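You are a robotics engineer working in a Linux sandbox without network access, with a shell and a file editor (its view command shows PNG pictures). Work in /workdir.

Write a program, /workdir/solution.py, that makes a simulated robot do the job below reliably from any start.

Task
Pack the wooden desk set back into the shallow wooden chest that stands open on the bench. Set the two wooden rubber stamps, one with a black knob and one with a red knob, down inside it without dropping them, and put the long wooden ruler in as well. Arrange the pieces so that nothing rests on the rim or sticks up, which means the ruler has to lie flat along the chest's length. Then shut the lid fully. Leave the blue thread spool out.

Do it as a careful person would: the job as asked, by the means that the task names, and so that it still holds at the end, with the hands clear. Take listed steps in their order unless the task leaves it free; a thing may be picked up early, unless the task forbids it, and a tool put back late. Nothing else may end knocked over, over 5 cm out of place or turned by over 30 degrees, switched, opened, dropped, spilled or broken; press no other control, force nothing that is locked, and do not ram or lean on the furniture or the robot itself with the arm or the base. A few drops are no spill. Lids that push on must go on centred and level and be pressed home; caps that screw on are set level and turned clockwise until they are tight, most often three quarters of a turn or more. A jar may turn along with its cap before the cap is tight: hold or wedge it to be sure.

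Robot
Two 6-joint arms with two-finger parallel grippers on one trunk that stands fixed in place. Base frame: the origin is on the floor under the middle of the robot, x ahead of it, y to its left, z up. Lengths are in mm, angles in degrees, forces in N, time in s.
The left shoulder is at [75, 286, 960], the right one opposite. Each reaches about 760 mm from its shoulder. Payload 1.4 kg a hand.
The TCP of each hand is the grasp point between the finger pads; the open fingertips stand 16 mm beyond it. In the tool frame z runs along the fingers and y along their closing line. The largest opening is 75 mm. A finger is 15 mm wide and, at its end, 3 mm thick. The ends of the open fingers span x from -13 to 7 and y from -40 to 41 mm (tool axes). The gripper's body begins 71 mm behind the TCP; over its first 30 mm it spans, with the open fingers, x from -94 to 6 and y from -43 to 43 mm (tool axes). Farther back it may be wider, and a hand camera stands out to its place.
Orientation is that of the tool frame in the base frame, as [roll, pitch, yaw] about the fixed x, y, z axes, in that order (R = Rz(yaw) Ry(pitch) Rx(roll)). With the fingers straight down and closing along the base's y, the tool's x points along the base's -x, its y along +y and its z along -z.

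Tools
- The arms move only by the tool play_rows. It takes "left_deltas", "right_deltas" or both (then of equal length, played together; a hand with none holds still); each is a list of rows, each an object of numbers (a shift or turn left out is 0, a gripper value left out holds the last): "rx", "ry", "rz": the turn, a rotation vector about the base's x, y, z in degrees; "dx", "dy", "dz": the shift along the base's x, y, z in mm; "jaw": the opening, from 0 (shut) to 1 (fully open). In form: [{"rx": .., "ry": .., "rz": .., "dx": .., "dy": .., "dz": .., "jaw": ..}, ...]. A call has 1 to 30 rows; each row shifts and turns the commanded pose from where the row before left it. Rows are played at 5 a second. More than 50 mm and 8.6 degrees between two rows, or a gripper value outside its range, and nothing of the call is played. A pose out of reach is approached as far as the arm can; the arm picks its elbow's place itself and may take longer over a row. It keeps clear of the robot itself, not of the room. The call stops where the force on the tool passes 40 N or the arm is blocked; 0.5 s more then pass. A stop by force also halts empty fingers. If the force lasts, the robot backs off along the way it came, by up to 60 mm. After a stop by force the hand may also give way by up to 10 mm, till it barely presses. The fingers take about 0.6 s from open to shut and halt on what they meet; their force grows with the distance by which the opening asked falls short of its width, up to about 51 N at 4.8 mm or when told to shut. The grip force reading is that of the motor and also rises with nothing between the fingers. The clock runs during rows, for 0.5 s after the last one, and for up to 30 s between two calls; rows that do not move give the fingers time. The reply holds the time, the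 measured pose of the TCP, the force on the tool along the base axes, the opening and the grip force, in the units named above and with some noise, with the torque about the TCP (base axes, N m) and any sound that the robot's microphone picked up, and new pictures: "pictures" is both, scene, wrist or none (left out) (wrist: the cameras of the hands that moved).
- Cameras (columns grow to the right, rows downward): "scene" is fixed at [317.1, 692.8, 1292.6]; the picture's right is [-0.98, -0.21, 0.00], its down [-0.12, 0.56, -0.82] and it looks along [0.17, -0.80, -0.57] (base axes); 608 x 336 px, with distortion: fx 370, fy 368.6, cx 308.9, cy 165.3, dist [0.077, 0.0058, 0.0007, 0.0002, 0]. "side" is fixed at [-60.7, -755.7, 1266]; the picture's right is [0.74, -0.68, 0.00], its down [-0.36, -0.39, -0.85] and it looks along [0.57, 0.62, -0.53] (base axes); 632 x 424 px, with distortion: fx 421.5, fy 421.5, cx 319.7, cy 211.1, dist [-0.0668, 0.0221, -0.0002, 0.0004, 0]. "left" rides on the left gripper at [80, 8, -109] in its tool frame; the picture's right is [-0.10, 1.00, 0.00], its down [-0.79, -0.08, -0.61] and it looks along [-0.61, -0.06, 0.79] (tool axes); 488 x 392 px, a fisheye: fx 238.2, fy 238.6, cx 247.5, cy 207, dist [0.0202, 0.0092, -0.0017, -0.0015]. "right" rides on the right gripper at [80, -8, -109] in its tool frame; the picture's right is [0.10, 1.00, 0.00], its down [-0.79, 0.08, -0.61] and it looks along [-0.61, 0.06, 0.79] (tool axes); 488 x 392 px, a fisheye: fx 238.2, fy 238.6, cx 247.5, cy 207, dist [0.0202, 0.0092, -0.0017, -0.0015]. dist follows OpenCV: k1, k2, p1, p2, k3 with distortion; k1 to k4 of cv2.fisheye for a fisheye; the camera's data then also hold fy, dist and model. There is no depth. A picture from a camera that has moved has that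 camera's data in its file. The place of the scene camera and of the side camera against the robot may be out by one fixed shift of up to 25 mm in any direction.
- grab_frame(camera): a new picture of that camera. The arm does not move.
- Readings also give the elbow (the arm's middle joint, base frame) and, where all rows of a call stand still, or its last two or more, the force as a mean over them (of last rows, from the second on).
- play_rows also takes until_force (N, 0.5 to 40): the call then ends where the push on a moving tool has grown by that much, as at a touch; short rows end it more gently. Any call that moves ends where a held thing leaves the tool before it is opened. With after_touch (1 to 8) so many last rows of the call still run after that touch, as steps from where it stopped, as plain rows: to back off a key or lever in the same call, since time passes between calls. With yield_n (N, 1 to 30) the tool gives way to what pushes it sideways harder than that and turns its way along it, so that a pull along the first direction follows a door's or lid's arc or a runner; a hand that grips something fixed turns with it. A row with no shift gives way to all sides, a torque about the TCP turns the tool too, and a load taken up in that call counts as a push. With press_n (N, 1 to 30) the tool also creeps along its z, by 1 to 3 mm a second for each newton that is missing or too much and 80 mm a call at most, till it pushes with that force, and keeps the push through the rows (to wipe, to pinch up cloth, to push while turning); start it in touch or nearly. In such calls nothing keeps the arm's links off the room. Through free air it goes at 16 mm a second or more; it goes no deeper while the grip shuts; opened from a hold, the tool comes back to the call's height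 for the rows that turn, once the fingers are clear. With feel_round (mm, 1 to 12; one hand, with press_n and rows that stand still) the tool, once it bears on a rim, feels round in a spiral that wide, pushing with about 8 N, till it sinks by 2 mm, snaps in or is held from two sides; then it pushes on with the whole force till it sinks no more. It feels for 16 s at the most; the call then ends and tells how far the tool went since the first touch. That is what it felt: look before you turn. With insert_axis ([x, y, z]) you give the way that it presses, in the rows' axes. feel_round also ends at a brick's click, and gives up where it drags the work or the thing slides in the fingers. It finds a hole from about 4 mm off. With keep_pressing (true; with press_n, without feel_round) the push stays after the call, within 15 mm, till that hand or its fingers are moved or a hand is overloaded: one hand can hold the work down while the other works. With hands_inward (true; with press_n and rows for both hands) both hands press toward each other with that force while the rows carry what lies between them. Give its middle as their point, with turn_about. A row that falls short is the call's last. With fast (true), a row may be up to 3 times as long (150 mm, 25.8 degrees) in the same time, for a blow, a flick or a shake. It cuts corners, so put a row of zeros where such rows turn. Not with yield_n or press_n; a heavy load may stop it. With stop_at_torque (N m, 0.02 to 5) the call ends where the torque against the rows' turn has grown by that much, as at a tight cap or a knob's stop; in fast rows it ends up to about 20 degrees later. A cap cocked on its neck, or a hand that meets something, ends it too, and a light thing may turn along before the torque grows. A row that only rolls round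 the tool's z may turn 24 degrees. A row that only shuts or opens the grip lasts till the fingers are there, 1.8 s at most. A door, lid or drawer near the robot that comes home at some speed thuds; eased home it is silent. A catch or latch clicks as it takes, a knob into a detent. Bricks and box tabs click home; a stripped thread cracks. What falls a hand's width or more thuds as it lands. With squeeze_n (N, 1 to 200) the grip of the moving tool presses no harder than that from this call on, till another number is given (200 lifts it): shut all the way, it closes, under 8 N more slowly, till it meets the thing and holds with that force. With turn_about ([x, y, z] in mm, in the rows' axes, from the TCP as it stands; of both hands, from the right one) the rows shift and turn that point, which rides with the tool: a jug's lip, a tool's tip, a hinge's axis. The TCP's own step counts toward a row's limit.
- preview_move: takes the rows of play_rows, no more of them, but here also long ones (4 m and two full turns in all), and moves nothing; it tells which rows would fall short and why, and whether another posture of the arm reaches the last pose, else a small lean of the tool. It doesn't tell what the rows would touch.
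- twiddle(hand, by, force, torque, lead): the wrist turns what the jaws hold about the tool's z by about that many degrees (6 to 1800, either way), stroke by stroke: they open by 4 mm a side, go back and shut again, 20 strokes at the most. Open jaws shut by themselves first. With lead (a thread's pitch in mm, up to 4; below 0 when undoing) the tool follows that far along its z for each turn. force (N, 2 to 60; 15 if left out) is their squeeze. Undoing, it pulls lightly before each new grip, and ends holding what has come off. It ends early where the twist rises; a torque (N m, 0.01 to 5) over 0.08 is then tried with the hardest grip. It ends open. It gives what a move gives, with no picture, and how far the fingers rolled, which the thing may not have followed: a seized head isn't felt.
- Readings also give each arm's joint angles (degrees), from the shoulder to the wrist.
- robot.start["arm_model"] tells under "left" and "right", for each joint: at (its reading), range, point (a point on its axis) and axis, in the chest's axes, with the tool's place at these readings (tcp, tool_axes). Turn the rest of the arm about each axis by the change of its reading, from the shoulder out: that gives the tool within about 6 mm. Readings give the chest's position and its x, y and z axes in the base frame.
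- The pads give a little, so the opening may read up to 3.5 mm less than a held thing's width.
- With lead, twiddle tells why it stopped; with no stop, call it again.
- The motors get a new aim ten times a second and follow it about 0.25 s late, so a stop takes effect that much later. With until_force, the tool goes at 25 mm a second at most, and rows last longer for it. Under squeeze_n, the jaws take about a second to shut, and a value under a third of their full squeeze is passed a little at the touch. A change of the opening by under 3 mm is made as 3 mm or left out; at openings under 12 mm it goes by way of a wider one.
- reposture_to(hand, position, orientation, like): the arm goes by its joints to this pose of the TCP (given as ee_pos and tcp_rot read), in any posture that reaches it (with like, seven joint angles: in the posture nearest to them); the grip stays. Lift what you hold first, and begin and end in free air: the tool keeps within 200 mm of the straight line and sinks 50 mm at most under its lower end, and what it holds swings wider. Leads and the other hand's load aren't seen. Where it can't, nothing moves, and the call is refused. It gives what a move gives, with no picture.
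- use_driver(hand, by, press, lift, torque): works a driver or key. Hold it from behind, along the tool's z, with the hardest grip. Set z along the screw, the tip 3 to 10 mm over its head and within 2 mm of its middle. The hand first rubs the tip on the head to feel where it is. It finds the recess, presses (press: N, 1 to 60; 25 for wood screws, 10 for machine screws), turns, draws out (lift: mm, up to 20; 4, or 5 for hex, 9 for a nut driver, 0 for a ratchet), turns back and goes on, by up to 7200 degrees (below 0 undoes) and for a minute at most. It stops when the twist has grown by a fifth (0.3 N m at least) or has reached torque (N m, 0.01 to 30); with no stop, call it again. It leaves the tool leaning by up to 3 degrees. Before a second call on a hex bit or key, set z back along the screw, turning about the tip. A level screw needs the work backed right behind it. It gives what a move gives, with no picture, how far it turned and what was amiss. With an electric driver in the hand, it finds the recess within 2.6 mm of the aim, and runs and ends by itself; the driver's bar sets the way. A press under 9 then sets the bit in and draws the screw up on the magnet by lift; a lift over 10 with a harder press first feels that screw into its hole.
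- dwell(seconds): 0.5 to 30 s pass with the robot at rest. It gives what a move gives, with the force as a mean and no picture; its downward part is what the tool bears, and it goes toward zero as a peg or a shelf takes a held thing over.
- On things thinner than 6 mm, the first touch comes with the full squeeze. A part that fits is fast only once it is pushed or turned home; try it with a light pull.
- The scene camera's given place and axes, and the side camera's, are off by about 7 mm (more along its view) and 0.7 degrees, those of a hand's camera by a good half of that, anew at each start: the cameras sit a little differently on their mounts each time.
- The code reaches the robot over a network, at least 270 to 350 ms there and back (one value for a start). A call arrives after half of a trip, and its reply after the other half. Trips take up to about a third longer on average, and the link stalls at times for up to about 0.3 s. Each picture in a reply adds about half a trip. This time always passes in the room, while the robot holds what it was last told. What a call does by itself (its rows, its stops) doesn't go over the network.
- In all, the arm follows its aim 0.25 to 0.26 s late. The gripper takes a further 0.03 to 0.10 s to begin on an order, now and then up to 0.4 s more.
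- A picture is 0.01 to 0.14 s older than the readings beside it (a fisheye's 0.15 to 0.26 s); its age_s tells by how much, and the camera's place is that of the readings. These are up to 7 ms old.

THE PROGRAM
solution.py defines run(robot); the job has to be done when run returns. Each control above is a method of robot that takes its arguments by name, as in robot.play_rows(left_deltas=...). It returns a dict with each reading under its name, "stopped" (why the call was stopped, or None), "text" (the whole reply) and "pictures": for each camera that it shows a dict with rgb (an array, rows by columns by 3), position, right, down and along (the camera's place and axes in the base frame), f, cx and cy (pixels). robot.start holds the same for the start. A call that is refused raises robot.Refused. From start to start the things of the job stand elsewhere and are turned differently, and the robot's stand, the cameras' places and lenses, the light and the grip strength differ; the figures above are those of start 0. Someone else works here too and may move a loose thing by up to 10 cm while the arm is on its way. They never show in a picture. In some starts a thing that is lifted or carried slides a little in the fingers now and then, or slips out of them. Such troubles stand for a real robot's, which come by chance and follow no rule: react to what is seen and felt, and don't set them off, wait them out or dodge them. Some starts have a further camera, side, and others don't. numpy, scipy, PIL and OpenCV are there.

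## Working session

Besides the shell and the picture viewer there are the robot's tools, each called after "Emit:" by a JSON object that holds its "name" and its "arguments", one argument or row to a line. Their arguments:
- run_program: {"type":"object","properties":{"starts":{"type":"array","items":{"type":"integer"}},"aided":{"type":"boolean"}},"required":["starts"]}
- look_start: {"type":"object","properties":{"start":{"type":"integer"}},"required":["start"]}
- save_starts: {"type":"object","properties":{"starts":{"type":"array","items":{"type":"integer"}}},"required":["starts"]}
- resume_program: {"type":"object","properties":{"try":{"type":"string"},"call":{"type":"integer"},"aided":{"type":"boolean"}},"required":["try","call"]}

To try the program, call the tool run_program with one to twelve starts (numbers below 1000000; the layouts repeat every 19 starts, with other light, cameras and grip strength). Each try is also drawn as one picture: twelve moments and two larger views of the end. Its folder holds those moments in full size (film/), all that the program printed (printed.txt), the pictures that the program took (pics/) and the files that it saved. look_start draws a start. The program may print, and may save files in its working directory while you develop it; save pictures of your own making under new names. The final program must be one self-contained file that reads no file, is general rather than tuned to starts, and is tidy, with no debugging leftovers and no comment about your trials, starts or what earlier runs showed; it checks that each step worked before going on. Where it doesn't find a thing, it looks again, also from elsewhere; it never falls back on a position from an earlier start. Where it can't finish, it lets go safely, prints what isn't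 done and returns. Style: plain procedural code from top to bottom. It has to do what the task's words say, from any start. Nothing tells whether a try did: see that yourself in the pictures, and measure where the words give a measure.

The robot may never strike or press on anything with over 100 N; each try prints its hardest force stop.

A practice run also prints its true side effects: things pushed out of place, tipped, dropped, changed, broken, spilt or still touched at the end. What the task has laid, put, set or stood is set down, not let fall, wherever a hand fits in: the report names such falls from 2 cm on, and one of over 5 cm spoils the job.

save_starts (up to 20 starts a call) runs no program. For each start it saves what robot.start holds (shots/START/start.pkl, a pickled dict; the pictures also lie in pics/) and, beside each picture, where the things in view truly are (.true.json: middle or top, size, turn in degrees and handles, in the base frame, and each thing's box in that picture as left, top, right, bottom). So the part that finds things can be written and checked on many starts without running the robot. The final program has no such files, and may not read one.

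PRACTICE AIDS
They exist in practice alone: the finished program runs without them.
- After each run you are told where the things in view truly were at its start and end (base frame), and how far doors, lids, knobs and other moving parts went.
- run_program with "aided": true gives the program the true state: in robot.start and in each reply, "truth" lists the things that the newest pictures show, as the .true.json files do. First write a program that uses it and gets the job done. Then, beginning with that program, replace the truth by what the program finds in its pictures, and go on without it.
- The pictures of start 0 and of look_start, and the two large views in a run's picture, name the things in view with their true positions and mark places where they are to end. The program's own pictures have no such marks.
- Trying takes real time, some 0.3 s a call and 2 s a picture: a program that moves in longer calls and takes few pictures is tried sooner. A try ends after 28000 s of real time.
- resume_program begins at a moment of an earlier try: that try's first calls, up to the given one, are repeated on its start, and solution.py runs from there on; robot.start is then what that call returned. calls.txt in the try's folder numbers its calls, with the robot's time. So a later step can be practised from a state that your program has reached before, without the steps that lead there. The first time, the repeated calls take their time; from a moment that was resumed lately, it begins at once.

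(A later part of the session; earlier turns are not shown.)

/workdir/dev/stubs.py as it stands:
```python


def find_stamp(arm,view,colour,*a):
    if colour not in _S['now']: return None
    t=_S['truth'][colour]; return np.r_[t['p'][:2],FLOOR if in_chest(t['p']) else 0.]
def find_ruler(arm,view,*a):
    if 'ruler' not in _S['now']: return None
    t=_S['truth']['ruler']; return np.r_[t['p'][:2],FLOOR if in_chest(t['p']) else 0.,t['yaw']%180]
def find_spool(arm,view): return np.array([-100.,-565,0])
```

Emit:
{"name": "run_program", "arguments": {
  "starts": [101,102,103,104],
  "aided": true
}}

```text
start 101: the program ran to its end; ended at 323 s after 179 calls; force stops 0; side effects: none; picture: runs/013_start101/film.png
truly, at the start (base frame, mm): rubber stamp middle [340.0, -340.0, 492.0], turned -90.0 degrees; silverware chest top [440.0, -15.0, 468.0], turned -90.0 degrees; rubber stamp middle [340.0, -460.0, 492.0], turned -90.0 degrees; ruler middle [440.0, -440.0, 456.0], turned -90.0 degrees; silverware chest lid middle [593.0, -15.0, 681.0], turned to 92.0 degrees (shut 0.0, open 92.0)
truly, at the end (base frame, mm): rubber stamp middle [496.0, -90.0, 504.0], turned -70.0 degrees; silverware chest top [440.0, -15.0, 468.0], turned -90.0 degrees; rubber stamp middle [492.0, 51.0, 504.0], turned -20.0 degrees; ruler middle [384.0, -54.0, 468.0], turned -90.0 degrees; silverware chest lid middle [440.0, -15.0, 555.0], turned to -0.0 degrees (shut 0.0, open 92.0)
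truly, parts that move: silverware chest lid turns from 0 (shut) to 92 (open) degrees: 92 at the start, -0 to 92 on the way, -0 at the end; box corner sash lock turns from 0 (shut) to 80 (open) degrees: -0 at the start, -0 to -0 on the way, -0 at the end
Done: the stamps and the ruler are in the chest, and its lid is shut.
t 322.6 calls 179 looks 34 ['[69 123.9] MOVED ruler [   0. -425.] [  62. -439.] -88.0', '[90 165.5] MOVED ruler [  62. -439.] [  76. -408.] -89.0', '[91 167.2] MOVED ruler [  76. -408.] [  49. -396.] -90.0']

start 102: the program ran to its end; ended at 254 s after 142 calls; force stops 0; side effects: none; picture: runs/013_start102/film.png
truly, at the start (base frame, mm): rubber stamp middle [390.0, -240.0, 492.0], turned -90.0 degrees; silverware chest top [490.0, 85.0, 468.0], turned -90.0 degrees; rubber stamp middle [390.0, -360.0, 492.0], turned -90.0 degrees; ruler middle [490.0, -340.0, 456.0], turned -90.0 degrees; silverware chest lid middle [643.0, 85.0, 681.0], turned to 92.0 degrees (shut 0.0, open 92.0)
truly, at the end (base frame, mm): rubber stamp middle [547.0, -77.0, 504.0], turned -29.0 degrees; silverware chest top [490.0, 85.0, 468.0], turned -90.0 degrees; rubber stamp middle [548.0, 14.0, 504.0], turned -46.0 degrees; ruler middle [432.0, 38.0, 468.0], turned -90.0 degrees; silverware chest lid middle [490.0, 85.0, 555.0], turned to -0.0 degrees (shut 0.0, open 92.0)
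truly, parts that move: silverware chest lid turns from 0 (shut) to 92 (open) degrees: 92 at the start, -0 to 92 on the way, -0 at the end; box corner sash lock turns from 0 (shut) to 80 (open) degrees: -0 at the start, -0 to -0 on the way, -0 at the end
Done: the stamps and the ruler are in the chest, and its lid is shut.
t 253.5 calls 142 looks 25 ['[136 236.9] HEARD heard: thud']

start 103: the program ran to its end; ended at 338 s after 183 calls; force stops 0; side effects: none; picture: runs/013_start103/film.png
truly, at the start (base frame, mm): rubber stamp middle [440.0, -240.0, 492.0], turned -90.0 degrees; silverware chest top [540.0, 85.0, 468.0], turned -90.0 degrees; rubber stamp middle [440.0, -360.0, 492.0], turned -90.0 degrees; ruler middle [540.0, -340.0, 456.0], turned -90.0 degrees; silverware chest lid middle [693.0, 85.0, 681.0], turned to 92.0 degrees (shut 0.0, open 92.0)
truly, at the end (base frame, mm): rubber stamp middle [596.0, -75.0, 504.0], turned -91.0 degrees; silverware chest top [540.0, 85.0, 468.0], turned -90.0 degrees; rubber stamp middle [601.0, 152.0, 504.0], turned -41.0 degrees; ruler middle [515.0, 42.0, 468.0], turned -90.0 degrees; silverware chest lid middle [540.0, 85.0, 555.0], turned to -0.0 degrees (shut 0.0, open 92.0)
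truly, parts that move: silverware chest lid turns from 0 (shut) to 92 (open) degrees: 92 at the start, -0 to 92 on the way, -0 at the end; box corner sash lock turns from 0 (shut) to 80 (open) degrees: -0 at the start, -0 to -0 on the way, -0 at the end
Done: the stamps and the ruler are in the chest, and its lid is shut.
t 337.9 calls 183 looks 32 ['[99 184.5] MOVED ruler [   0. -425.] [  14. -407.] -94.0', '[100 186.3] MOVED ruler [  14. -407.] [ -22. -402.] -94.0', '[114 215.1] MOVED ruler [ -15. -403.] [ -35. -400.] -94.0', '[177 321.2] HEARD heard: thud']

start 104: the program ran to its end; ended at 343 s after 191 calls; force stops 0; side effects: none; picture: runs/013_start104/film.png
truly, at the start (base frame, mm): rubber stamp middle [440.0, -240.0, 492.0], turned -90.0 degrees; silverware chest top [540.0, 85.0, 468.0], turned -90.0 degrees; rubber stamp middle [440.0, -360.0, 492.0], turned -90.0 degrees; ruler middle [540.0, -340.0, 456.0], turned -90.0 degrees; silverware chest lid middle [693.0, 85.0, 681.0], turned to 92.0 degrees (shut 0.0, open 92.0)
truly, at the end (base frame, mm): rubber stamp middle [594.0, -77.0, 504.0], turned -90.0 degrees; silverware chest top [540.0, 85.0, 468.0], turned -90.0 degrees; rubber stamp middle [601.0, 152.0, 504.0], turned -25.0 degrees; ruler middle [481.0, 39.0, 468.0], turned -90.0 degrees; silverware chest lid middle [540.0, 85.0, 555.0], turned to -0.0 degrees (shut 0.0, open 92.0)
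truly, parts that move: silverware chest lid turns from 0 (shut) to 92 (open) degrees: 92 at the start, -0 to 92 on the way, -0 at the end; box corner sash lock turns from 0 (shut) to 80 (open) degrees: -0 at the start, -0 to -0 on the way, -0 at the end
Done: the stamps and the ruler are in the chest, and its lid is shut.
t 343.0 calls 191 looks 35 ['[99 179.3] MOVED ruler [   0. -425.] [   9. -408.] -89.0', '[100 181.1] MOVED ruler [   9. -408.] [ -28. -403.] -91.0', '[125 227.4] MOVED ruler [ -26. -403.] [ -43. -399.] -91.0', '[185 327.0] HEARD heard: thud']
```

```bash
cd /workdir && cat build.sh && wc -l src/*.py dev/*.py && cat src/a_core.py
```

```text
#!/bin/bash
# build.sh final | dev | stub
cd /workdir
cat src/[a-z]_*.py > solution.py
[ "$1" = final ] && exit
[ "$1" = stub ] && cat dev/stubs.py >> solution.py
echo "_TRACE=[n for n in 'plan_stamp pick_stamp carry lower plan_ruler hover_over_ruler drag_ruler pinch_ruler straddle_lid lower_lid find_stamp find_ruler plan_fork press_lid find_chest find_fingertips $2'.split() if n in globals()]" >> solution.py
cat dev/log.py >> solution.py
  352 src/a_core.py
   77 src/b_find.py
  120 src/c_move.py
  193 src/d_things.py
  423 src/e_job.py
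   76 dev/log.py
    9 dev/stubs.py
 1250 total
"""Pack two rubber stamps and a ruler into the open chest, then shut its lid.

Places are given in the chest's frame: the origin lies on the bench under the
middle of the chest, x points to the hinge, y along the chest's length, z up.
The arms' readings are some degrees off, so every picture of a hand camera is
matched to the chest's edges and corrects a model of that arm.
"""
import itertools

import cv2
import numpy as np
from scipy.spatial.transform import Rotation

X, Y, Z = np.eye(3)

# The chest: half its outer depth and length, and the heights of rim and floor.
HALF_X, HALF_Y, WALL, RIM, FLOOR = 134.3, 235.6, 12.4, 87.0, 13.5
HINGE = np.array([137.0, 0.0, 89.0])
LID_MIDDLE, LID_HALF = np.array([-136.8, 0.0, 10.9]), np.array([135.5, 237.0, 10.0])
LID_OPEN = 92.0

# The arm's links, and the longest stretch from shoulder to wrist that is used.
UPPER_ARM, FOREARM, WRIST_LINK, STRETCH = 264.0, 252.3, 74.0, 503.0
WRIST_IN_TOOL = np.array([-43.9, 0.0, -166.5])
FULL_GAP, TIP = 75.0, 16.0

# The front edge of the plate that carries the arms, in the robot's base frame.
TABLE_EDGE, TABLE_HEIGHT = 140.0, 880.0

# The model of an arm's errors: six joint offsets, the chest's place, and the
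# shift and turn of the camera on its mount. These are their spreads.
ERROR_SPREAD = np.array([4, .5, .5, 3, 3, 3, 40, 40, 40, 3.5, 3.5, 3.5, .4, .4, .4])
VIEW_SPREAD = np.array([1.2, 1.2, 1.2, .2, .2, .2])

# Widths in pixels of the searches for the chest's edges, and the shares of edges that make a match.
SEARCHES = ((8, 5, 3, 2, 1.5, 1), (4, 3, 2, 1.5, 1), (2, 1.5, 1))
FAIR_MATCH, GOOD_MATCH = 0.5, 0.62

# A stamp, the ruler, and the height at which a hand and its load clear them and the rim.
KNOB_HEIGHT, KNOB_RADIUS, STAMP_HEIGHT = 60.0, 13.7, 75.0
KNOB_SHAPE = ((20, 8.0), (38, 6.5), (59.5, 14.0), (71.5, 11.0), (74.5, 5.0))
RULER_LENGTH, RULER_WIDTH = 312.0, 34.0
CLEAR_HEIGHT = 175.0
COLOURS = ("black", "red")

# How far from a camera the things can be told apart, and where the hands look for them.
SIGHT = 420.0
CHEST_LOOKOUTS = (("right", 20, -100), ("left", 20, 60), ("left", -60, -40), ("right", -70, -130), ("left", -70, 130))
BENCH_LOOKOUTS = (("right", -60, -400), ("right", 20, -500), ("right", 20, -330), ("right", -130, -450),
                  ("left", -20, 380))

# Openings for taking a stamp and the ruler, and how far the soft arm is sent into the bench.
STAMP_GAP, RULER_GAP, PRESS = 56.0, 54.0, 12.0

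# The stamps end along the hinge side, the ruler along the front with room at its end.
STAMP_SPOTS = ((55, -160), (55, -70), (55, 70), (55, 160))
RELAY_SPOTS = ((-50, -140), (-50, -50))
END_ROOM = 12.0

# Beside the chest: how far the hands may go along the bench, and where the ruler is drawn to.
BENCH_HALF, WORK_END, DRAG_Y = 165.0, -675.0, -402.0

# How deep the lid's edge lies between the fingers, and with how much play.
BITE, SLACK = 22.0, 13.0


# ------------------------------------------------------------------ geometry

def turn(vector):
    return Rotation.from_rotvec(vector, degrees=True).as_matrix()


def turn_vector(matrix):
    return Rotation.from_matrix(matrix).as_rotvec(degrees=True)


def unit(vectors):
    return vectors / (np.linalg.norm(vectors, axis=-1, keepdims=True) + 1e-12)


def pointing(yaw, lean, roll=0.0):
    """Tool axes for fingers that lean out of the vertical toward the heading yaw."""
    return turn(yaw * Z) @ turn(roll * X) @ turn(-lean * Y) @ np.diag([-1.0, 1.0, -1.0])


def chest_boxes():
    """Four walls, the floor and the open lid, each as (middle, half size, axes)."""
    level = np.eye(3)
    boxes = []
    for s in (-1, 1):
        boxes.append(([s * (HALF_X - WALL / 2), 0, RIM / 2], [WALL / 2, HALF_Y, RIM / 2], level))
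        boxes.append(([0, s * (HALF_Y - WALL / 2), RIM / 2], [HALF_X, WALL / 2, RIM / 2], level))
    boxes.append(([0, 0, FLOOR / 2], [HALF_X, HALF_Y, FLOOR / 2], level))
    boxes.append((HINGE + turn(LID_OPEN * Y) @ LID_MIDDLE, LID_HALF, turn(LID_OPEN * Y)))
    return boxes


def first_hit(origin, rays, boxes):
    """How far each ray runs till it meets a box, and which box that is (-1: none)."""
    nearest, which = np.full(len(rays), 1e6), np.full(len(rays), -1)
    for i, (middle, half, axes) in enumerate(boxes):
        start, way = (origin - middle) @ axes, rays @ axes + 1e-12
        low, high = (-np.array(half) - start) / way, (half - start) / way
        enter, leave = np.minimum(low, high).max(1), np.maximum(low, high).min(1)
        hit = (enter <= leave) & (enter > 0) & (enter < nearest)
        nearest[hit], which[hit] = enter[hit], i
    return nearest, which


# ------------------------------------------------------------------ arm model

def posture(arm, pos, rot):
    """Joint axes as (point, axis), stretch, and wrist pitch and roll for a pose as read."""
    wrist = pos + rot @ WRIST_IN_TOOL
    out = unit((wrist - arm["base"]) * [1, 1, 0])
    across = np.cross(Z, out)
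    last_link = unit(rot[:, 2] - across * (across @ rot[:, 2]))
    shoulder, joint4 = arm["base"] + 20 * out, wrist - WRIST_LINK * last_link
    stretch = np.linalg.norm(joint4 - shoulder)
    cosine = (UPPER_ARM ** 2 + stretch ** 2 - FOREARM ** 2) / (2 * UPPER_ARM * stretch)
    bend = np.degrees(np.arccos(np.clip(cosine, -1, 1)))
    elbow = shoulder + UPPER_ARM * turn(-bend * across) @ unit(joint4 - shoulder)
    fore, axis5 = unit(joint4 - elbow), np.cross(across, last_link)
    pitch = np.degrees(np.arctan2(np.cross(fore, last_link) @ across, fore @ last_link)) - 13.7
    roll = np.degrees(np.arctan2(np.cross(axis5, rot[:, 0]) @ rot[:, 2], axis5 @ rot[:, 0]))
    axes = [(arm["base"], Z), (shoulder, across), (elbow, across), (joint4, across),
            (wrist, axis5), (wrist, rot[:, 2])]
    return axes, stretch, pitch, roll


def true_pose(arm, pos, rot, errors):
    """The pose in the chest's frame for a pose as read."""
    for (point, axis), offset in zip(posture(arm, pos, rot)[0][::-1], errors[5::-1]):
        joint = turn(offset * axis)
        pos, rot = point + joint @ (pos - point), joint @ rot
    return pos + errors[6:9], rot


def read_pose(arm, pos, rot):
    """The pose as read that truly brings the tool to this pose in the chest's frame."""
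    heading = turn(-arm["errors"][0] * Z)
    aim_pos = arm["base"] + heading @ (pos - arm["errors"][6:9] - arm["base"])
    aim_rot = heading @ rot
    for _ in range(4):
        got_pos, got_rot = true_pose(arm, aim_pos, aim_rot, arm["errors"])
        aim_pos, aim_rot = aim_pos + heading @ (pos - got_pos), aim_rot @ got_rot.T @ rot
    return aim_pos, aim_rot


def strain(arm, pos, rot):
    """How far a pose lies beyond what the arm does with ease; below 0 it is reachable."""
    axes, stretch, pitch, roll = posture(arm, *read_pose(arm, pos, rot))
    forearm = np.linspace(axes[2][0], axes[3][0], 12)
    to_table = np.hypot((forearm[:, 0] - TABLE_EDGE).clip(0), (np.abs(forearm[:, 2] - TABLE_HEIGHT) - 20).clip(0))
    return max(stretch - STRETCH, abs(pitch) - 83, abs(roll) - 113, 70 - to_table.min(), 95 - to_table[-1])


def tool_pose(arm):
    return true_pose(arm, arm["pos"], arm["rot"], arm["errors"])


def mounted(arm, errors):
    """The camera's place and axes in the tool frame."""
    return arm["mount"][0] + errors[9:12], turn(errors[12:15]) @ arm["mount"][1]


def camera_pose(arm, errors):
    pos, rot = true_pose(arm, arm["pos"], arm["rot"], errors)
    place, axes = mounted(arm, errors)
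    return pos + rot @ place, rot @ axes


def take_readings(arm, reply):
    side = arm["side"]
    arm["pos"] = np.array(reply[side + "_ee_pos"], float)
    arm["rot"] = Rotation.from_euler("xyz", reply[side + "_tcp_rot"], degrees=True).as_matrix()
    arm["gap"] = reply[side + "_finger_gap"]


def new_arm(robot, side):
    start = robot.start
    base = np.array(start["arm_model"][side]["point"][0]) * [1, 1, 0] + start["chest position"]
    arm = {"robot": robot, "side": side, "base": base, "tips_found": False,
           "errors": np.zeros(15), "doubt": np.diag(ERROR_SPREAD ** 2)}
    take_readings(arm, start)
    picture = start["pictures"][side]
    axes = np.array([picture["right"], picture["down"], picture["along"]]).T
    arm["mount"] = ((picture["position"] - arm["pos"]) @ arm["rot"],
                    turn(turn_vector(arm["rot"].T @ axes)))
    return arm


# ------------------------------------------------------------------ pictures

def project(picture, camera, points):
    """Pixels of points in a fisheye picture."""
    local = (points - camera[0]) @ camera[1]
    off_axis = np.hypot(local[..., 0], local[..., 1]) + 1e-9
    angle = np.arctan2(off_axis, local[..., 2])
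    scale = angle * np.polyval([*picture["dist"][::-1], 1], angle ** 2) / off_axis
    return (local[..., :2] * scale[..., None] * [picture["f"], picture["fy"]]
            + [picture["cx"], picture["cy"]])


def pixel_rays(picture, camera, pixels):
    flat = (pixels - [picture["cx"], picture["cy"]]) / [picture["f"], picture["fy"]]
    angle = radius = np.linalg.norm(flat, axis=-1, keepdims=True)
    for _ in range(5):
        angle = radius / np.polyval([*picture["dist"][::-1], 1], angle ** 2)
    return np.concatenate([np.sin(angle) * unit(flat), np.cos(angle)], -1) @ camera[1].T


def sample(image, pixels):
    """Values of an image at a two-dimensional array of pixels; 0 outside it."""
    return cv2.remap(image, pixels.astype(np.float32), None, cv2.INTER_LINEAR)


def hand_outline(gap):
    """Corner points of the two fingers and of the gripper's body, in the tool frame."""
    sections = ((TIP, -3, 4, 2.5), (0, -13, 6, 4.5), (-15, -22, 7, 10), (-45, -50, 7, 23), (-71, -80, 7, 27))
    fingers = [[(x, s * y, z) for z, back, front, thick in sections for x in (back, front)
                for y in (gap / 2, gap / 2 + thick)] for s in (-1, 1)]
    body = list(itertools.product((-94, 8), (-43, 43), (-66, -130)))
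    return [np.array(part, float) for part in (*fingers, body)]


def free_pixels(arm, picture):
    """1 where the picture shows the room, 0 on the hand itself and outside the lens."""
    free = np.zeros(picture["rgb"].shape[:2], np.uint8)
    cv2.circle(free, (round(picture["cx"]), round(picture["cy"])), 258, 1, -1)
    for part in hand_outline(arm["gap"]):
        pixels = project(picture, mounted(arm, arm["errors"]), part)
        cv2.fillConvexPoly(free, cv2.convexHull(pixels.astype(np.int32)), 0)
    return cv2.erode(free, np.ones((9, 9), np.uint8), borderValue=0).astype(np.float32)


def edge_points():
    """Points along the edges of chest and lid, with the edges' directions."""
    outer = ([0, 0, RIM / 2], [HALF_X, HALF_Y, RIM / 2], np.eye(3))
    hollow = ([0, 0, (RIM + FLOOR) / 2], [HALF_X - WALL, HALF_Y - WALL, (RIM - FLOOR) / 2], np.eye(3))
    points, ways = [], []
    for middle, half, axes in (outer, hollow, chest_boxes()[-1]):
        for k, s, t in itertools.product(range(3), (-1, 1), (-1, 1)):
            for along in np.linspace(-1, 1, int(half[k] / 4) + 2)[1:-1]:
                points.append(middle + axes @ (np.roll([along, s, t], k) * half))
                ways.append(axes[:, k])
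    points, ways = np.array(points), np.array(ways)
    off_hinge = np.linalg.norm((points - HINGE) * [1, 0, 1], axis=1) > 20
    return points[off_hinge], ways[off_hinge]


OUTSIDE, WOOD, VELVET, RIM_TOP = range(4)


def visible_edges(view, camera):
    """Edge points in sight: points, pixels, normals and the surfaces on both sides."""
    points, ways = edge_points()
    boxes = chest_boxes()
    pixels = project(view, camera, points)
    normals = unit(project(view, camera, points + ways) - pixels)[:, ::-1] * [1, -1]
    sides = []
    for s in (-0.7, 0.7):
        rays = pixel_rays(view, camera, pixels + s * normals)
        far, box = first_hit(camera[0], rays, boxes)
        on_top = first_hit(camera[0] + 0.05 * Z, rays, boxes)[0] > far + 0.045
        sides.append(np.select([box < 0, box == 4, on_top], [OUTSIDE, VELVET, RIM_TOP], WOOD))
    hidden_by = (np.linalg.norm(points - camera[0], axis=1)
                 - first_hit(camera[0], unit(points - camera[0]), boxes)[0])
    keep = (hidden_by < 1.5) & (sides[0] != sides[1]) & (sample(view["free"], pixels[None])[0] > 0.5)
    normals *= np.sign(sides[1] - sides[0])[:, None]
    return points[keep], pixels[keep], normals[keep], np.minimum(*sides)[keep], np.maximum(*sides)[keep]


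def colour_steps(view, pixels, normals, first, second, reach):
    """Places and strengths of the steps in colour that each edge point could belong to."""
    offsets = np.arange(-reach, reach + 0.1, 0.5)
    line = pixels[:, None] + offsets[:, None] * normals[:, None]
    along = normals[:, None, ::-1] * [1, -1]
    colour = sum(sample(view["colour"], line + k * along) for k in range(-2, 3)) / 5
    before, after = (colour[:, :-4] + colour[:, 1:-3]) / 2, (colour[:, 3:-1] + colour[:, 4:]) / 2
    change = (after - before) / ((before + after).mean(2, keepdims=True) / 2 + 15)
    size = np.linalg.norm(change, axis=2)
    red, green, blue = np.log((after + 8) / (before + 8)).transpose(2, 0, 1)
    first, second = first[:, None], second[:, None]
    step = np.select(
        [(first == OUTSIDE) & (second == RIM_TOP), first == OUTSIDE, second == VELVET],
        [size * np.where(red > green, 1, 0.5), size * np.clip((red - green) / 0.05, 0, 1),
         size * np.clip((blue - red) / 0.05, 0, 1)],
        np.maximum(change.sum(2) / np.sqrt(3), 0))
    step *= sample(view["free"], line[:, 2:-2]) > 0.5
    a, b, c = step[:, :-2], step[:, 1:-1], step[:, 2:]
    peak = (b >= a) & (b > c)
    places = offsets[3:-3] + peak * 0.25 * (a - c) / np.minimum(a - 2 * b + c, -1e-9)
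    return places, peak * b ** 2 / (b ** 2 + 0.15 ** 2)


def nudged(camera, change):
    return camera[0] + change[:3], turn(change[3:]) @ camera[1]


def match_chest(view, camera, doubt, widths):
    """Moves a camera pose of the given doubt till the chest's edges fit the picture.

    Returns the change, the information that the picture holds, and the share of edges found.
    """
    change, prior = np.zeros(6), np.linalg.inv(doubt)
    for width in widths:
        points, pixels, normals, first, second = visible_edges(view, nudged(camera, change))
        if len(points) < 30:
            return change, np.zeros((6, 6)), 0.0
        places, strengths = colour_steps(view, pixels, normals, first, second, int(3 * width) + 5)
        slopes = np.stack([((project(view, nudged(camera, change + 0.01 * e), points) - pixels)
                            * normals).sum(1) / 0.01 for e in np.eye(6)], 1)
        begin = change
        for spread in width * np.array([1, 1, .85, .7, .7, .6, .6]):
            misses = places - (slopes @ (change - begin))[:, None]
            pulls = strengths * np.exp(-0.5 * (misses / spread) ** 2)
            total = pulls.sum(1) + 1e-9
            found = total / (total + 0.15)
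            weighted = slopes.T * found / (8 * spread ** 2)
            information = weighted @ slopes
            change = change + np.linalg.solve(
                information + prior, weighted @ ((pulls * misses).sum(1) / total) - prior @ change)
    return change, information, found.mean()


def calibrated(arm, view, widths):
    """The arm with its error model corrected by this view, and how well the chest matched."""
    camera = camera_pose(arm, arm["errors"])
    slopes = []
    for e in np.eye(15):
        place, axes = camera_pose(arm, arm["errors"] + 0.01 * e)
        slopes.append(np.r_[place - camera[0], turn_vector(axes @ camera[1].T)] / 0.01)
    slopes = np.array(slopes).T
    link = arm["doubt"] @ slopes.T
    doubt = slopes @ link + np.diag(VIEW_SPREAD ** 2)
    change, information, quality = match_chest(view, camera, doubt, widths)
    errors = arm["errors"] + link @ np.linalg.solve(doubt, change)
    shrink = link @ information @ np.linalg.solve(np.eye(6) + doubt @ information, link.T)
    better = {**arm, "errors": errors, "doubt": arm["doubt"] - (shrink + shrink.T) / 2}
    return better, quality


def new_view(arm, picture):
    return {**picture, "colour": picture["rgb"].astype(np.float32), "free": free_pixels(arm, picture), "quality": 0.0}


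def hand_grey(arm, view):
    """The colour of the grey gripper, as a measure of the camera's colour cast."""
    body = np.array([[(6, y, z) for y in range(-30, 31, 4) for z in range(-70, -100, -4)]], float)
    grey = np.median(sample(view["colour"], project(view, mounted(arm, arm["errors"]), body))[0], 0)
    return grey / grey.mean()
```

```bash
cd /workdir && cat src/b_find.py src/c_move.py
```

```text
def colour_logs(arm, view, blur):
    """Logarithms of red, green and blue, freed of the camera's colour cast."""
    colour = cv2.GaussianBlur(view["colour"], (0, 0), blur) / hand_grey(arm, view)
    return np.log(colour + 4).astype(np.float32).transpose(2, 0, 1)


def on_level(camera, rays, height):
    return camera[0] + rays * ((height - camera[0][2]) / np.minimum(rays[..., 2:], -0.05))


def find_chest(arm, view):
    """Starts the arm's model anew from the chest's purple lining, if the edges then match better."""
    red, green, blue = colour_logs(arm, view, 2)
    purple = ((red - green > 0.12) & (blue - green > -0.03) & (view["free"] > 0)).astype(np.uint8)
    count, labels, stats, _ = cv2.connectedComponentsWithStats(
        cv2.morphologyEx(purple, cv2.MORPH_OPEN, np.ones((5, 5))))
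    if count < 2 or stats[1:, 4].max() < 1500:
        return
    rows, columns = 3 * np.array(np.nonzero(view["free"][::3, ::3]))
    seen = labels[rows, columns] == 1 + stats[1:, 4].argmax()
    pixels = np.c_[columns, rows]

    guess = {**arm, "errors": np.r_[np.zeros(9), arm["errors"][9:]], "doubt": arm["doubt"].copy()}
    guess["doubt"][:9], guess["doubt"][:, :9] = 0, 0
    guess["doubt"][:9, :9] = np.diag(ERROR_SPREAD[:9] ** 2)
    camera = camera_pose(guess, guess["errors"])
    guess["errors"][6:9] = -camera[0] - 600 * pixel_rays(view, camera, pixels[seen].mean(0))
    for _ in range(8):
        camera = camera_pose(guess, guess["errors"])
        rays = pixel_rays(view, camera, pixels)
        expected = first_hit(camera[0], rays, chest_boxes())[1] == 4
        if expected.sum() < 20:
            return
        got, want = (on_level(camera, rays[part], FLOOR) for part in (seen, expected))
        spreads = [np.cov(patch[:, :2].T) for patch in (got, want)]
        angles = [np.degrees(np.arctan2(2 * s[0, 1], s[1, 1] - s[0, 0])) / 2 for s in spreads]
        scale = (np.linalg.det(spreads[1]) / np.linalg.det(spreads[0])) ** 0.25
        place = want.mean(0) + turn((angles[0] - angles[1]) * Z) @ (camera[0] - got.mean(0)) * scale
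        guess["errors"][0] += angles[0] - angles[1]
        guess["errors"][6:9] += place - camera_pose(guess, guess["errors"])[0]

    tries = [calibrated(guess, view, widths)
             for widths in ((8, 5, 3, 2, 1.5, 1), (5, 3, 3, 2, 1.5, 1), (3, 3, 2, 2, 1.5, 1))]
    rough = max(tries, key=lambda result: result[1])[0]
    better, quality = calibrated({**rough, "doubt": guess["doubt"]}, view, SEARCHES[-1])
    if quality > max(FAIR_MATCH, view["quality"] + 0.1):
        arm.update(errors=better["errors"], doubt=0.9 * better["doubt"] + 0.1 * guess["doubt"])
        view.update(quality=quality, camera=camera_pose(arm, arm["errors"]))


def find_fingertips(arm, view):
    """Corrects the camera's mount by where the two grey fingertips show; True if both do."""
    red, green, _ = colour_logs(arm, view, 0.7)
    grey = np.clip(0.2 - (red - green), 0, 0.2)
    window = np.dstack(np.meshgrid(np.arange(-96, 96), np.arange(-75, 117))) / 3
    tips, misses = [], []
    for finger in hand_outline(arm["gap"])[:2]:
        corners = project(view, mounted(arm, arm["errors"]), finger)
        pixel = corners[:4].mean(0)
        shape = np.zeros((96, 96), np.float32)
        for piece in (corners[:8], corners[4:12]):
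            cv2.fillConvexPoly(shape, cv2.convexHull(np.rint((piece - pixel) * 3 + [48, 27]).astype(np.int32)), 1)
        match = cv2.matchTemplate(sample(grey, pixel + window), shape, cv2.TM_CCOEFF_NORMED)
        _, likeness, _, best = cv2.minMaxLoc(match)
        if likeness < 0.8:
            return False
        tips.append(finger[:4].mean(0))
        misses += [(best[0] - 48) / 3, (best[1] - 48) / 3]
    now = project(view, mounted(arm, arm["errors"]), np.array(tips))
    slopes = np.array([(project(view, mounted(arm, arm["errors"] + 0.01 * e), np.array(tips)) - now).ravel() / 0.01
                       for e in np.eye(15)]).T
    gain = arm["doubt"] @ slopes.T @ np.linalg.inv(slopes @ arm["doubt"] @ slopes.T + 0.8 * np.eye(4))
    arm["errors"] = arm["errors"] + gain @ misses
    arm["doubt"] = arm["doubt"] - gain @ slopes @ arm["doubt"]
    return True


# ------------------------------------------------------------------ moving

class Unfinished(Exception):
    """A step of the job could not be done."""


def play(arm, rows, **options):
    """Plays the rows and returns the last reply; it ends early if the robot stops."""
    for first in range(0, len(rows), 30):
        reply = arm["robot"].play_rows(**{arm["side"] + "_deltas": rows[first:first + 30]}, **options)
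        take_readings(arm, reply)
        if reply["stopped"]:
            break
    return reply


def rows_through(arm, poses, pace):
    """Rows that lead from the pose as it now reads through poses in the chest's frame."""
    rows, pos, rot = [], arm["pos"], arm["rot"]
    for pose in poses:
        next_pos, next_rot = read_pose(arm, *pose)
        step = np.r_[next_pos - pos, turn_vector(next_rot @ rot.T)]
        count = int(max(np.linalg.norm(step[:3]) / pace, np.linalg.norm(step[3:]) / min(pace / 3, 7))) + 1
        rows += [dict(zip(("dx", "dy", "dz", "rx", "ry", "rz"), (step / count).tolist()))] * count
        pos, rot = next_pos, next_rot
    return rows


def move(arm, pos, rot, pace=35):
    """One straight move; False if the robot stopped on the way."""
    return not play(arm, rows_through(arm, [(pos, rot)], pace))["stopped"]


def miss(arm, pos, rot):
    """How far the tool is from a pose; a degree counts as two millimetres."""
    now_pos, now_rot = tool_pose(arm)
    return max(np.linalg.norm(now_pos - pos), 2 * np.linalg.norm(turn_vector(now_rot @ rot.T)))


def go(arm, pos, rot, within=2.0, pace=35):
    """Moves through free air and makes up for the soft joints; True if the pose is reached."""
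    for _ in range(6):
        if miss(arm, pos, rot) < within:
            return True
        if not move(arm, pos, rot, pace) or miss(arm, pos, rot) > 35:
            return False
    return miss(arm, pos, rot) < 3 * within


def shift(arm, way, pace=20):
    pos, rot = tool_pose(arm)
    return move(arm, pos + way, rot, pace)


def rise(arm):
    """Lifts the hand to a height at which it and its load clear everything."""
    height = tool_pose(arm)[0][2]
    return height > CLEAR_HEIGHT - 8 or shift(arm, (CLEAR_HEIGHT - height) * Z)


def travel(arm, pos, rot, within=6.0):
    """Goes up, across and down to a pose; True if it is reached."""
    over = np.r_[pos[:2], max(pos[2], CLEAR_HEIGHT)]
    return rise(arm) and go(arm, over, rot, 15) and go(arm, pos, rot, within, 20)


def set_jaw(arm, gap, rows=2, squeeze=25):
    gaps = np.linspace(arm["gap"], gap, rows + 1)[1:].clip(0, FULL_GAP)
    play(arm, [{"jaw": g / FULL_GAP} for g in gaps.tolist()], squeeze_n=squeeze)


def park(arm):
    """Takes the hand up and back to its own side."""
    side = np.sign(arm["base"][1])
    pos, rot = true_pose(arm, arm["base"] + [220, 30 * side, 20], pointing(0, 0), arm["errors"])
    if miss(arm, pos, rot) > 40:
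        rise(arm)
        go(arm, pos, rot, 20, 45)


def look(arm):
    """A picture of the hand's camera, which also corrects the arm's model."""
    reply = play(arm, [{"dx": 0.0}], pictures="wrist")
    view = new_view(arm, reply["pictures"][arm["side"]])
    if not arm["tips_found"] and arm["gap"] > FULL_GAP - 2:
        arm["tips_found"] = find_fingertips(arm, view)
    better, view["quality"] = max((calibrated(arm, view, widths) for widths in SEARCHES),
                                  key=lambda result: result[1])
    if view["quality"] > FAIR_MATCH:
        arm.update(better)
    view["camera"] = camera_pose(arm, arm["errors"])
    return view


def hand_points(gap):
    """Points all over the fingers, the gripper's body, the wrist and the camera, in the tool frame."""
    wrist = list(itertools.product((-90, 2), (-42, 42), (-130, -240)))
    camera = list(itertools.product((68, 106), (-27, 27), (-102, -138)))
    shares = np.linspace(0, 1, 9)[:, None, None, None]
    points = np.concatenate([(shares * part[:, None] + (1 - shares) * part).reshape(-1, 3)
                             for part in map(np.array, (*hand_outline(gap), wrist, camera))])
    return points[np.unique(np.rint(points / 5), axis=0, return_index=True)[1]]


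def clearance(points, boxes):
    return min(np.linalg.norm(np.maximum(np.abs((points - middle) @ axes) - half, 0), axis=1).min()
               for middle, half, axes in boxes)


def ease(arm, pos, rot, hand, boxes):
    """The smaller of the hand's room and the arm's reach to spare at a pose, in mm."""
    spare = 8 - strain(arm, pos, rot)
    return min(spare, clearance(pos + hand @ rot.T, boxes), 25) if spare > 0 else spare


def heading_to(arm, pos):
    way = pos - true_pose(arm, arm["base"], pointing(0, 0), arm["errors"] * (np.arange(15) > 5))[0]
    return np.degrees(np.arctan2(way[1], way[0]))
```

```bash
cd /workdir && cat src/d_things.py
```

```text
# ------------------------------------------------------------------ seeing things

def in_chest(places):
    return (np.abs(places[..., 0]) < HALF_X - WALL) & (np.abs(places[..., 1]) < HALF_Y - WALL)


def in_sight(view, points):
    """Which points the picture shows, hidden by neither the hand nor the chest."""
    camera, flat = view["camera"], points.reshape(-1, 3)
    free = first_hit(camera[0], unit(flat - camera[0]), chest_boxes())[0]
    clear = (free > np.linalg.norm(flat - camera[0], axis=1) - 2).reshape(points.shape[:-1])
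    return clear & (sample(view["free"], project(view, camera, points)) > 0.5)


def ground(cell):
    """A grid of places on the bench and on the chest's floor."""
    x, y = np.meshgrid(np.arange(-BENCH_HALF, BENCH_HALF, cell), np.arange(WORK_END, -WORK_END, cell))
    places = np.dstack([x, y, 0 * x])
    places[in_chest(places), 2] = FLOOR
    return places


def tints(arm, view, blur):
    """Brightness, red over green, and green over blue, as logarithms."""
    red, green, blue = colour_logs(arm, view, blur)
    return np.dstack([green, red - green, green - blue])


def knob_outline(camera, places):
    """Points on the outlines of knobs on stamps at these places, and their outward normals."""
    sight = unit(places + KNOB_HEIGHT * Z - camera[0])[:, None]
    side = unit(np.cross(sight, Z))
    angles = np.radians(np.arange(0, 360, 22.5))[:, None]
    normals = np.cos(angles) * side + np.sin(angles) * np.cross(side, sight)
    heights, radii = np.array(KNOB_SHAPE)[1:].T
    level = normals * [1, 1, 0]
    ring = (normals[..., 2:] * heights + np.linalg.norm(level, axis=-1, keepdims=True) * radii).argmax(-1)
    bulb = heights[ring, None] * Z + radii[ring, None] * unit(level)
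    levels = np.array([24.0, 30, 36, 44, 50, 55, 65])[:, None]
    flanks = [levels * Z + s * side * np.interp(levels, *np.array(KNOB_SHAPE).T) for s in (-1, 1)]
    return (places[:, None] + np.concatenate([bulb, *flanks], 1),
            np.concatenate([normals, *(s * side + 0 * levels for s in (-1, 1))], 1))


def ramp(values, none, full):
    return np.clip((values - none) / (full - none), 0, 1)


def looks_like(colours, name):
    """How much these tints look like the paint of a knob, like pale wood or like blue thread, from 0 to 1."""
    light, reddish, yellowish = np.moveaxis(colours, -1, 0)
    if name == "red":
        return ramp(reddish, 0.45, 0.9) * ramp(reddish - yellowish, 0.45, 0.8)
    if name == "black":
        return ramp(np.hypot(reddish, yellowish + 0.04), 0.36, 0.2) * ramp(light, 4.8, 4.4)
    if name == "blue":
        return ramp(reddish + yellowish, -0.15, -0.5)
    return ramp(reddish - yellowish, 0.22, 0.1) * ramp(light, 3.4, 3.8) * ramp(yellowish, -0.15, -0.05)


def outline_steps(view, colours, places, margin):
    """How clearly the colour changes at each bit of the outlines of knobs at these places, from 0 to 1."""
    points, normals = knob_outline(view["camera"], places)
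    inner, outer = (project(view, view["camera"], points + s * margin * normals) for s in (-1, 1))
    step = np.linalg.norm((sample(colours, outer) - sample(colours, inner)) * [1, 2, 2], axis=2)
    return step / (step + 0.35) * sample(view["free"], outer)


def stamp_likeness(view, colours, places, colour):
    """How much these places show a knob of this colour, clear all round, on a block of paler wood."""
    def seen(offsets):
        return sample(colours, project(view, view["camera"], places[:, None] + offsets))

    knob = seen([height * Z for height in (24, 32, 40, 48, 56)]
                + [52 * Z + 7 * turn(angle * Z) @ X for angle in range(0, 360, 90)])
    spokes = np.array([radius * turn(angle * Z) @ X for radius in (12.5, 27) for angle in range(0, 180, 15)])
    sides = [seen(20 * Z + s * spokes) for s in (-1, 1)]
    light = np.median(knob[..., 0], axis=1)[:, None]
    block = np.minimum(*(looks_like(side, "pale") * ramp(side[..., 0] - light, 0.2, 0.6) for side in sides))
    closed = np.percentile(outline_steps(view, colours, places, 3.5)[:, :16], 25, axis=1)
    return closed * looks_like(knob, colour).mean(1) ** 2 * np.sort(block, axis=1)[:, -3:].mean(1)


def fit_knob(view, colours, place):
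    """A stamp's place moved till the knob's outline fits the picture, and how well it then fits."""
    sight, level = unit(place + KNOB_HEIGHT * Z - view["camera"][0]), place[2]
    side = unit(np.cross(sight, Z))
    steps = np.array(list(itertools.product(range(-3, 4), repeat=3))) @ [side, np.cross(side, sight), 3 * sight]
    for size, margin in ((1.5, 2.5), (0.6, 1.5), (0.3, 1.2)):
        places = place + size * steps
        fit = outline_steps(view, colours, places, margin).mean(1) - ((places[:, 2] - level) / 30) ** 2
        place = places[fit.argmax()]
    return place, fit.max()


def find_stamp(arm, view, colour, before=None):
    """Where the foot of the upright stamp with this knob is, near where it was before, or None."""
    camera, places, colours = view["camera"], ground(3), tints(arm, view, 1.0)
    knobs = places + 50 * Z
    coloured = looks_like(sample(colours, project(view, camera, knobs)), colour) > 0.3
    if before is not None:
        coloured &= np.linalg.norm(places - before, axis=2) < 130
    places = places[coloured & (np.linalg.norm(knobs - camera[0], axis=2) < SIGHT)][:30000]
    if not len(places):
        return None
    seen = in_sight(view, places[:, None] + [22 * Z, KNOB_HEIGHT * Z]).all(1)
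    likeness = stamp_likeness(view, colours, places, colour) * seen
    place, fit = fit_knob(view, tints(arm, view, 0.7), places[likeness.argmax()])
    view["dbg"], view["dbg2"] = likeness.max(), fit
    return place if fit > 0.45 and likeness.max() > (0.3 if colour == "black" else 0.15) else None


def find_spool(arm, view):
    """Where the spool stands on the bench, known by the blue thread on its near side, or None."""
    camera, places = view["camera"], ground(3)
    near = np.linalg.norm(places - camera[0], axis=2) < SIGHT
    places = places[near & in_sight(view, places + 22 * Z) & ~in_chest(places)][:30000]
    if not len(places):
        return None
    toward = unit((camera[0] - places) * [1, 1, 0])
    thread = np.stack([places + height * Z + 14 * toward @ turn(angle * Z)
                       for height in (7, 15, 23, 31, 37) for angle in (-50, -25, 0, 25, 50)], 1)
    blue = looks_like(sample(tints(arm, view, 0.7), project(view, camera, thread)), "blue").mean(1)
    view["dbg"] = blue.max()
    return places[blue.argmax()] if blue.max() > 0.2 else None


def ruler_signs(strips, cell, inside):
    """For a map whose rows run along a ruler: how much each cell looks like the ruler's middle line.

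    In the chest the ruler is a pale band. On the bench it shows by a dark scale at one edge,
    a mottled row of numbers, and the other edge; there is one result for either way round.
    """
    def beside(values, offset):
        return np.roll(values, -round(offset / cell), 0)

    run = (round(10 / cell) | 1, 1)
    values, known = cv2.blur(strips, run).transpose(2, 0, 1)
    clear = np.minimum.reduce([beside(known, offset) for offset in (-15, 0, 15)]) > 0.9
    if inside:
        band = np.minimum.reduce([beside(values, offset) for offset in (-13, 0, 13)])
        return [clear * (2 * band - beside(values, -21) - beside(values, 21) - 0.6)]
    dark = np.clip(np.minimum(beside(values, -5), beside(values, 5)) - values, -0.03, 0.2) / 0.12
    mottled = cv2.blur(np.abs(strips[..., 0] - values), run).clip(0, 0.08) / 0.12
    signs = []
    for s in (-1, 1):
        edge, numbers, scale = (beside(dark, s * offset) for offset in (-17, 2.3, 15))
        signs.append(clear * (np.minimum(numbers, scale + 0.15).clip(max=1) + 0.3 * (scale + edge) - 0.25
                              + beside(mottled, 2.3 * s) - beside(mottled, 15 * s)))
    return signs


def scan_for_ruler(arm, view, middle, reach, cell, headings, pull=0.0):
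    """The best fitting ruler within reach of a place, and its score."""
    steps = np.arange(-reach, reach + cell / 2, cell)
    grid = np.dstack([*np.meshgrid(steps, steps), np.zeros((len(steps), len(steps)))])
    points, inside = middle + 3 * Z + grid, middle[2] > 0
    colours = sample(tints(arm, view, 0.6), project(view, view["camera"], points))
    rays = points - view["camera"][0]
    known = in_sight(view, points) & (in_chest(points) == inside) & (np.abs(points[..., 0]) < BENCH_HALF)
    known &= (np.linalg.norm(rays, axis=2) < SIGHT + 60) & (unit(rays)[..., 2] < -0.35)
    pale = looks_like(colours, "pale")
    if not inside:
        known &= (points[..., 1] > WORK_END) & (cv2.blur(pale, (5, 5)) > 0.7) & (colours[..., 0] > 4.1)
    flat = np.dstack([pale if inside else colours[..., 0], known]).astype(np.float32)
    best = (0.0, None)
    for heading in headings:
        spin = cv2.getRotationMatrix2D((len(steps) / 2 - 0.5,) * 2, heading, 1)
        for signs in ruler_signs(cv2.warpAffine(flat, spin, flat.shape[:2]), cell, inside):
            score = cv2.blur(signs, (round((RULER_LENGTH - 6) / cell) | 1, 1), borderType=cv2.BORDER_CONSTANT)
            score -= np.abs(steps) * pull
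            if score.max() > best[0]:
                offset = grid.reshape(-1, 3)[score.argmax()]
                best = (score.max(), np.r_[middle + turn(heading * Z) @ offset, heading])
    return best


def find_ruler(arm, view, before=None):
    """The flat lying ruler's middle and heading, or None. An end out of sight is taken to be as before."""
    ahead = on_level(view["camera"], unit(view["camera"][1][:, 2] - Z), 0)
    levels = ([0, ahead[1], 0], [0, 0, FLOOR])
    score, ruler = max((scan_for_ruler(arm, view, np.array(middle, float), 330, 2.0, range(0, 180, 2))
                        for middle in levels), key=lambda result: result[0])
    if ruler is None:
        return None
    along = turn(ruler[3] * Z) @ X
    slide = 0 if before is None else (before - ruler)[:3] @ along
    middle = ruler[:3] + (slide * along if abs(slide) < 130 else 0)
    score, ruler = scan_for_ruler(arm, view, middle, 270, 1.0, ruler[3] + np.arange(-2, 2.1, 0.33), 0.0005)
    view["dbg"] = score
    return ruler if score > 0.5 else None
```

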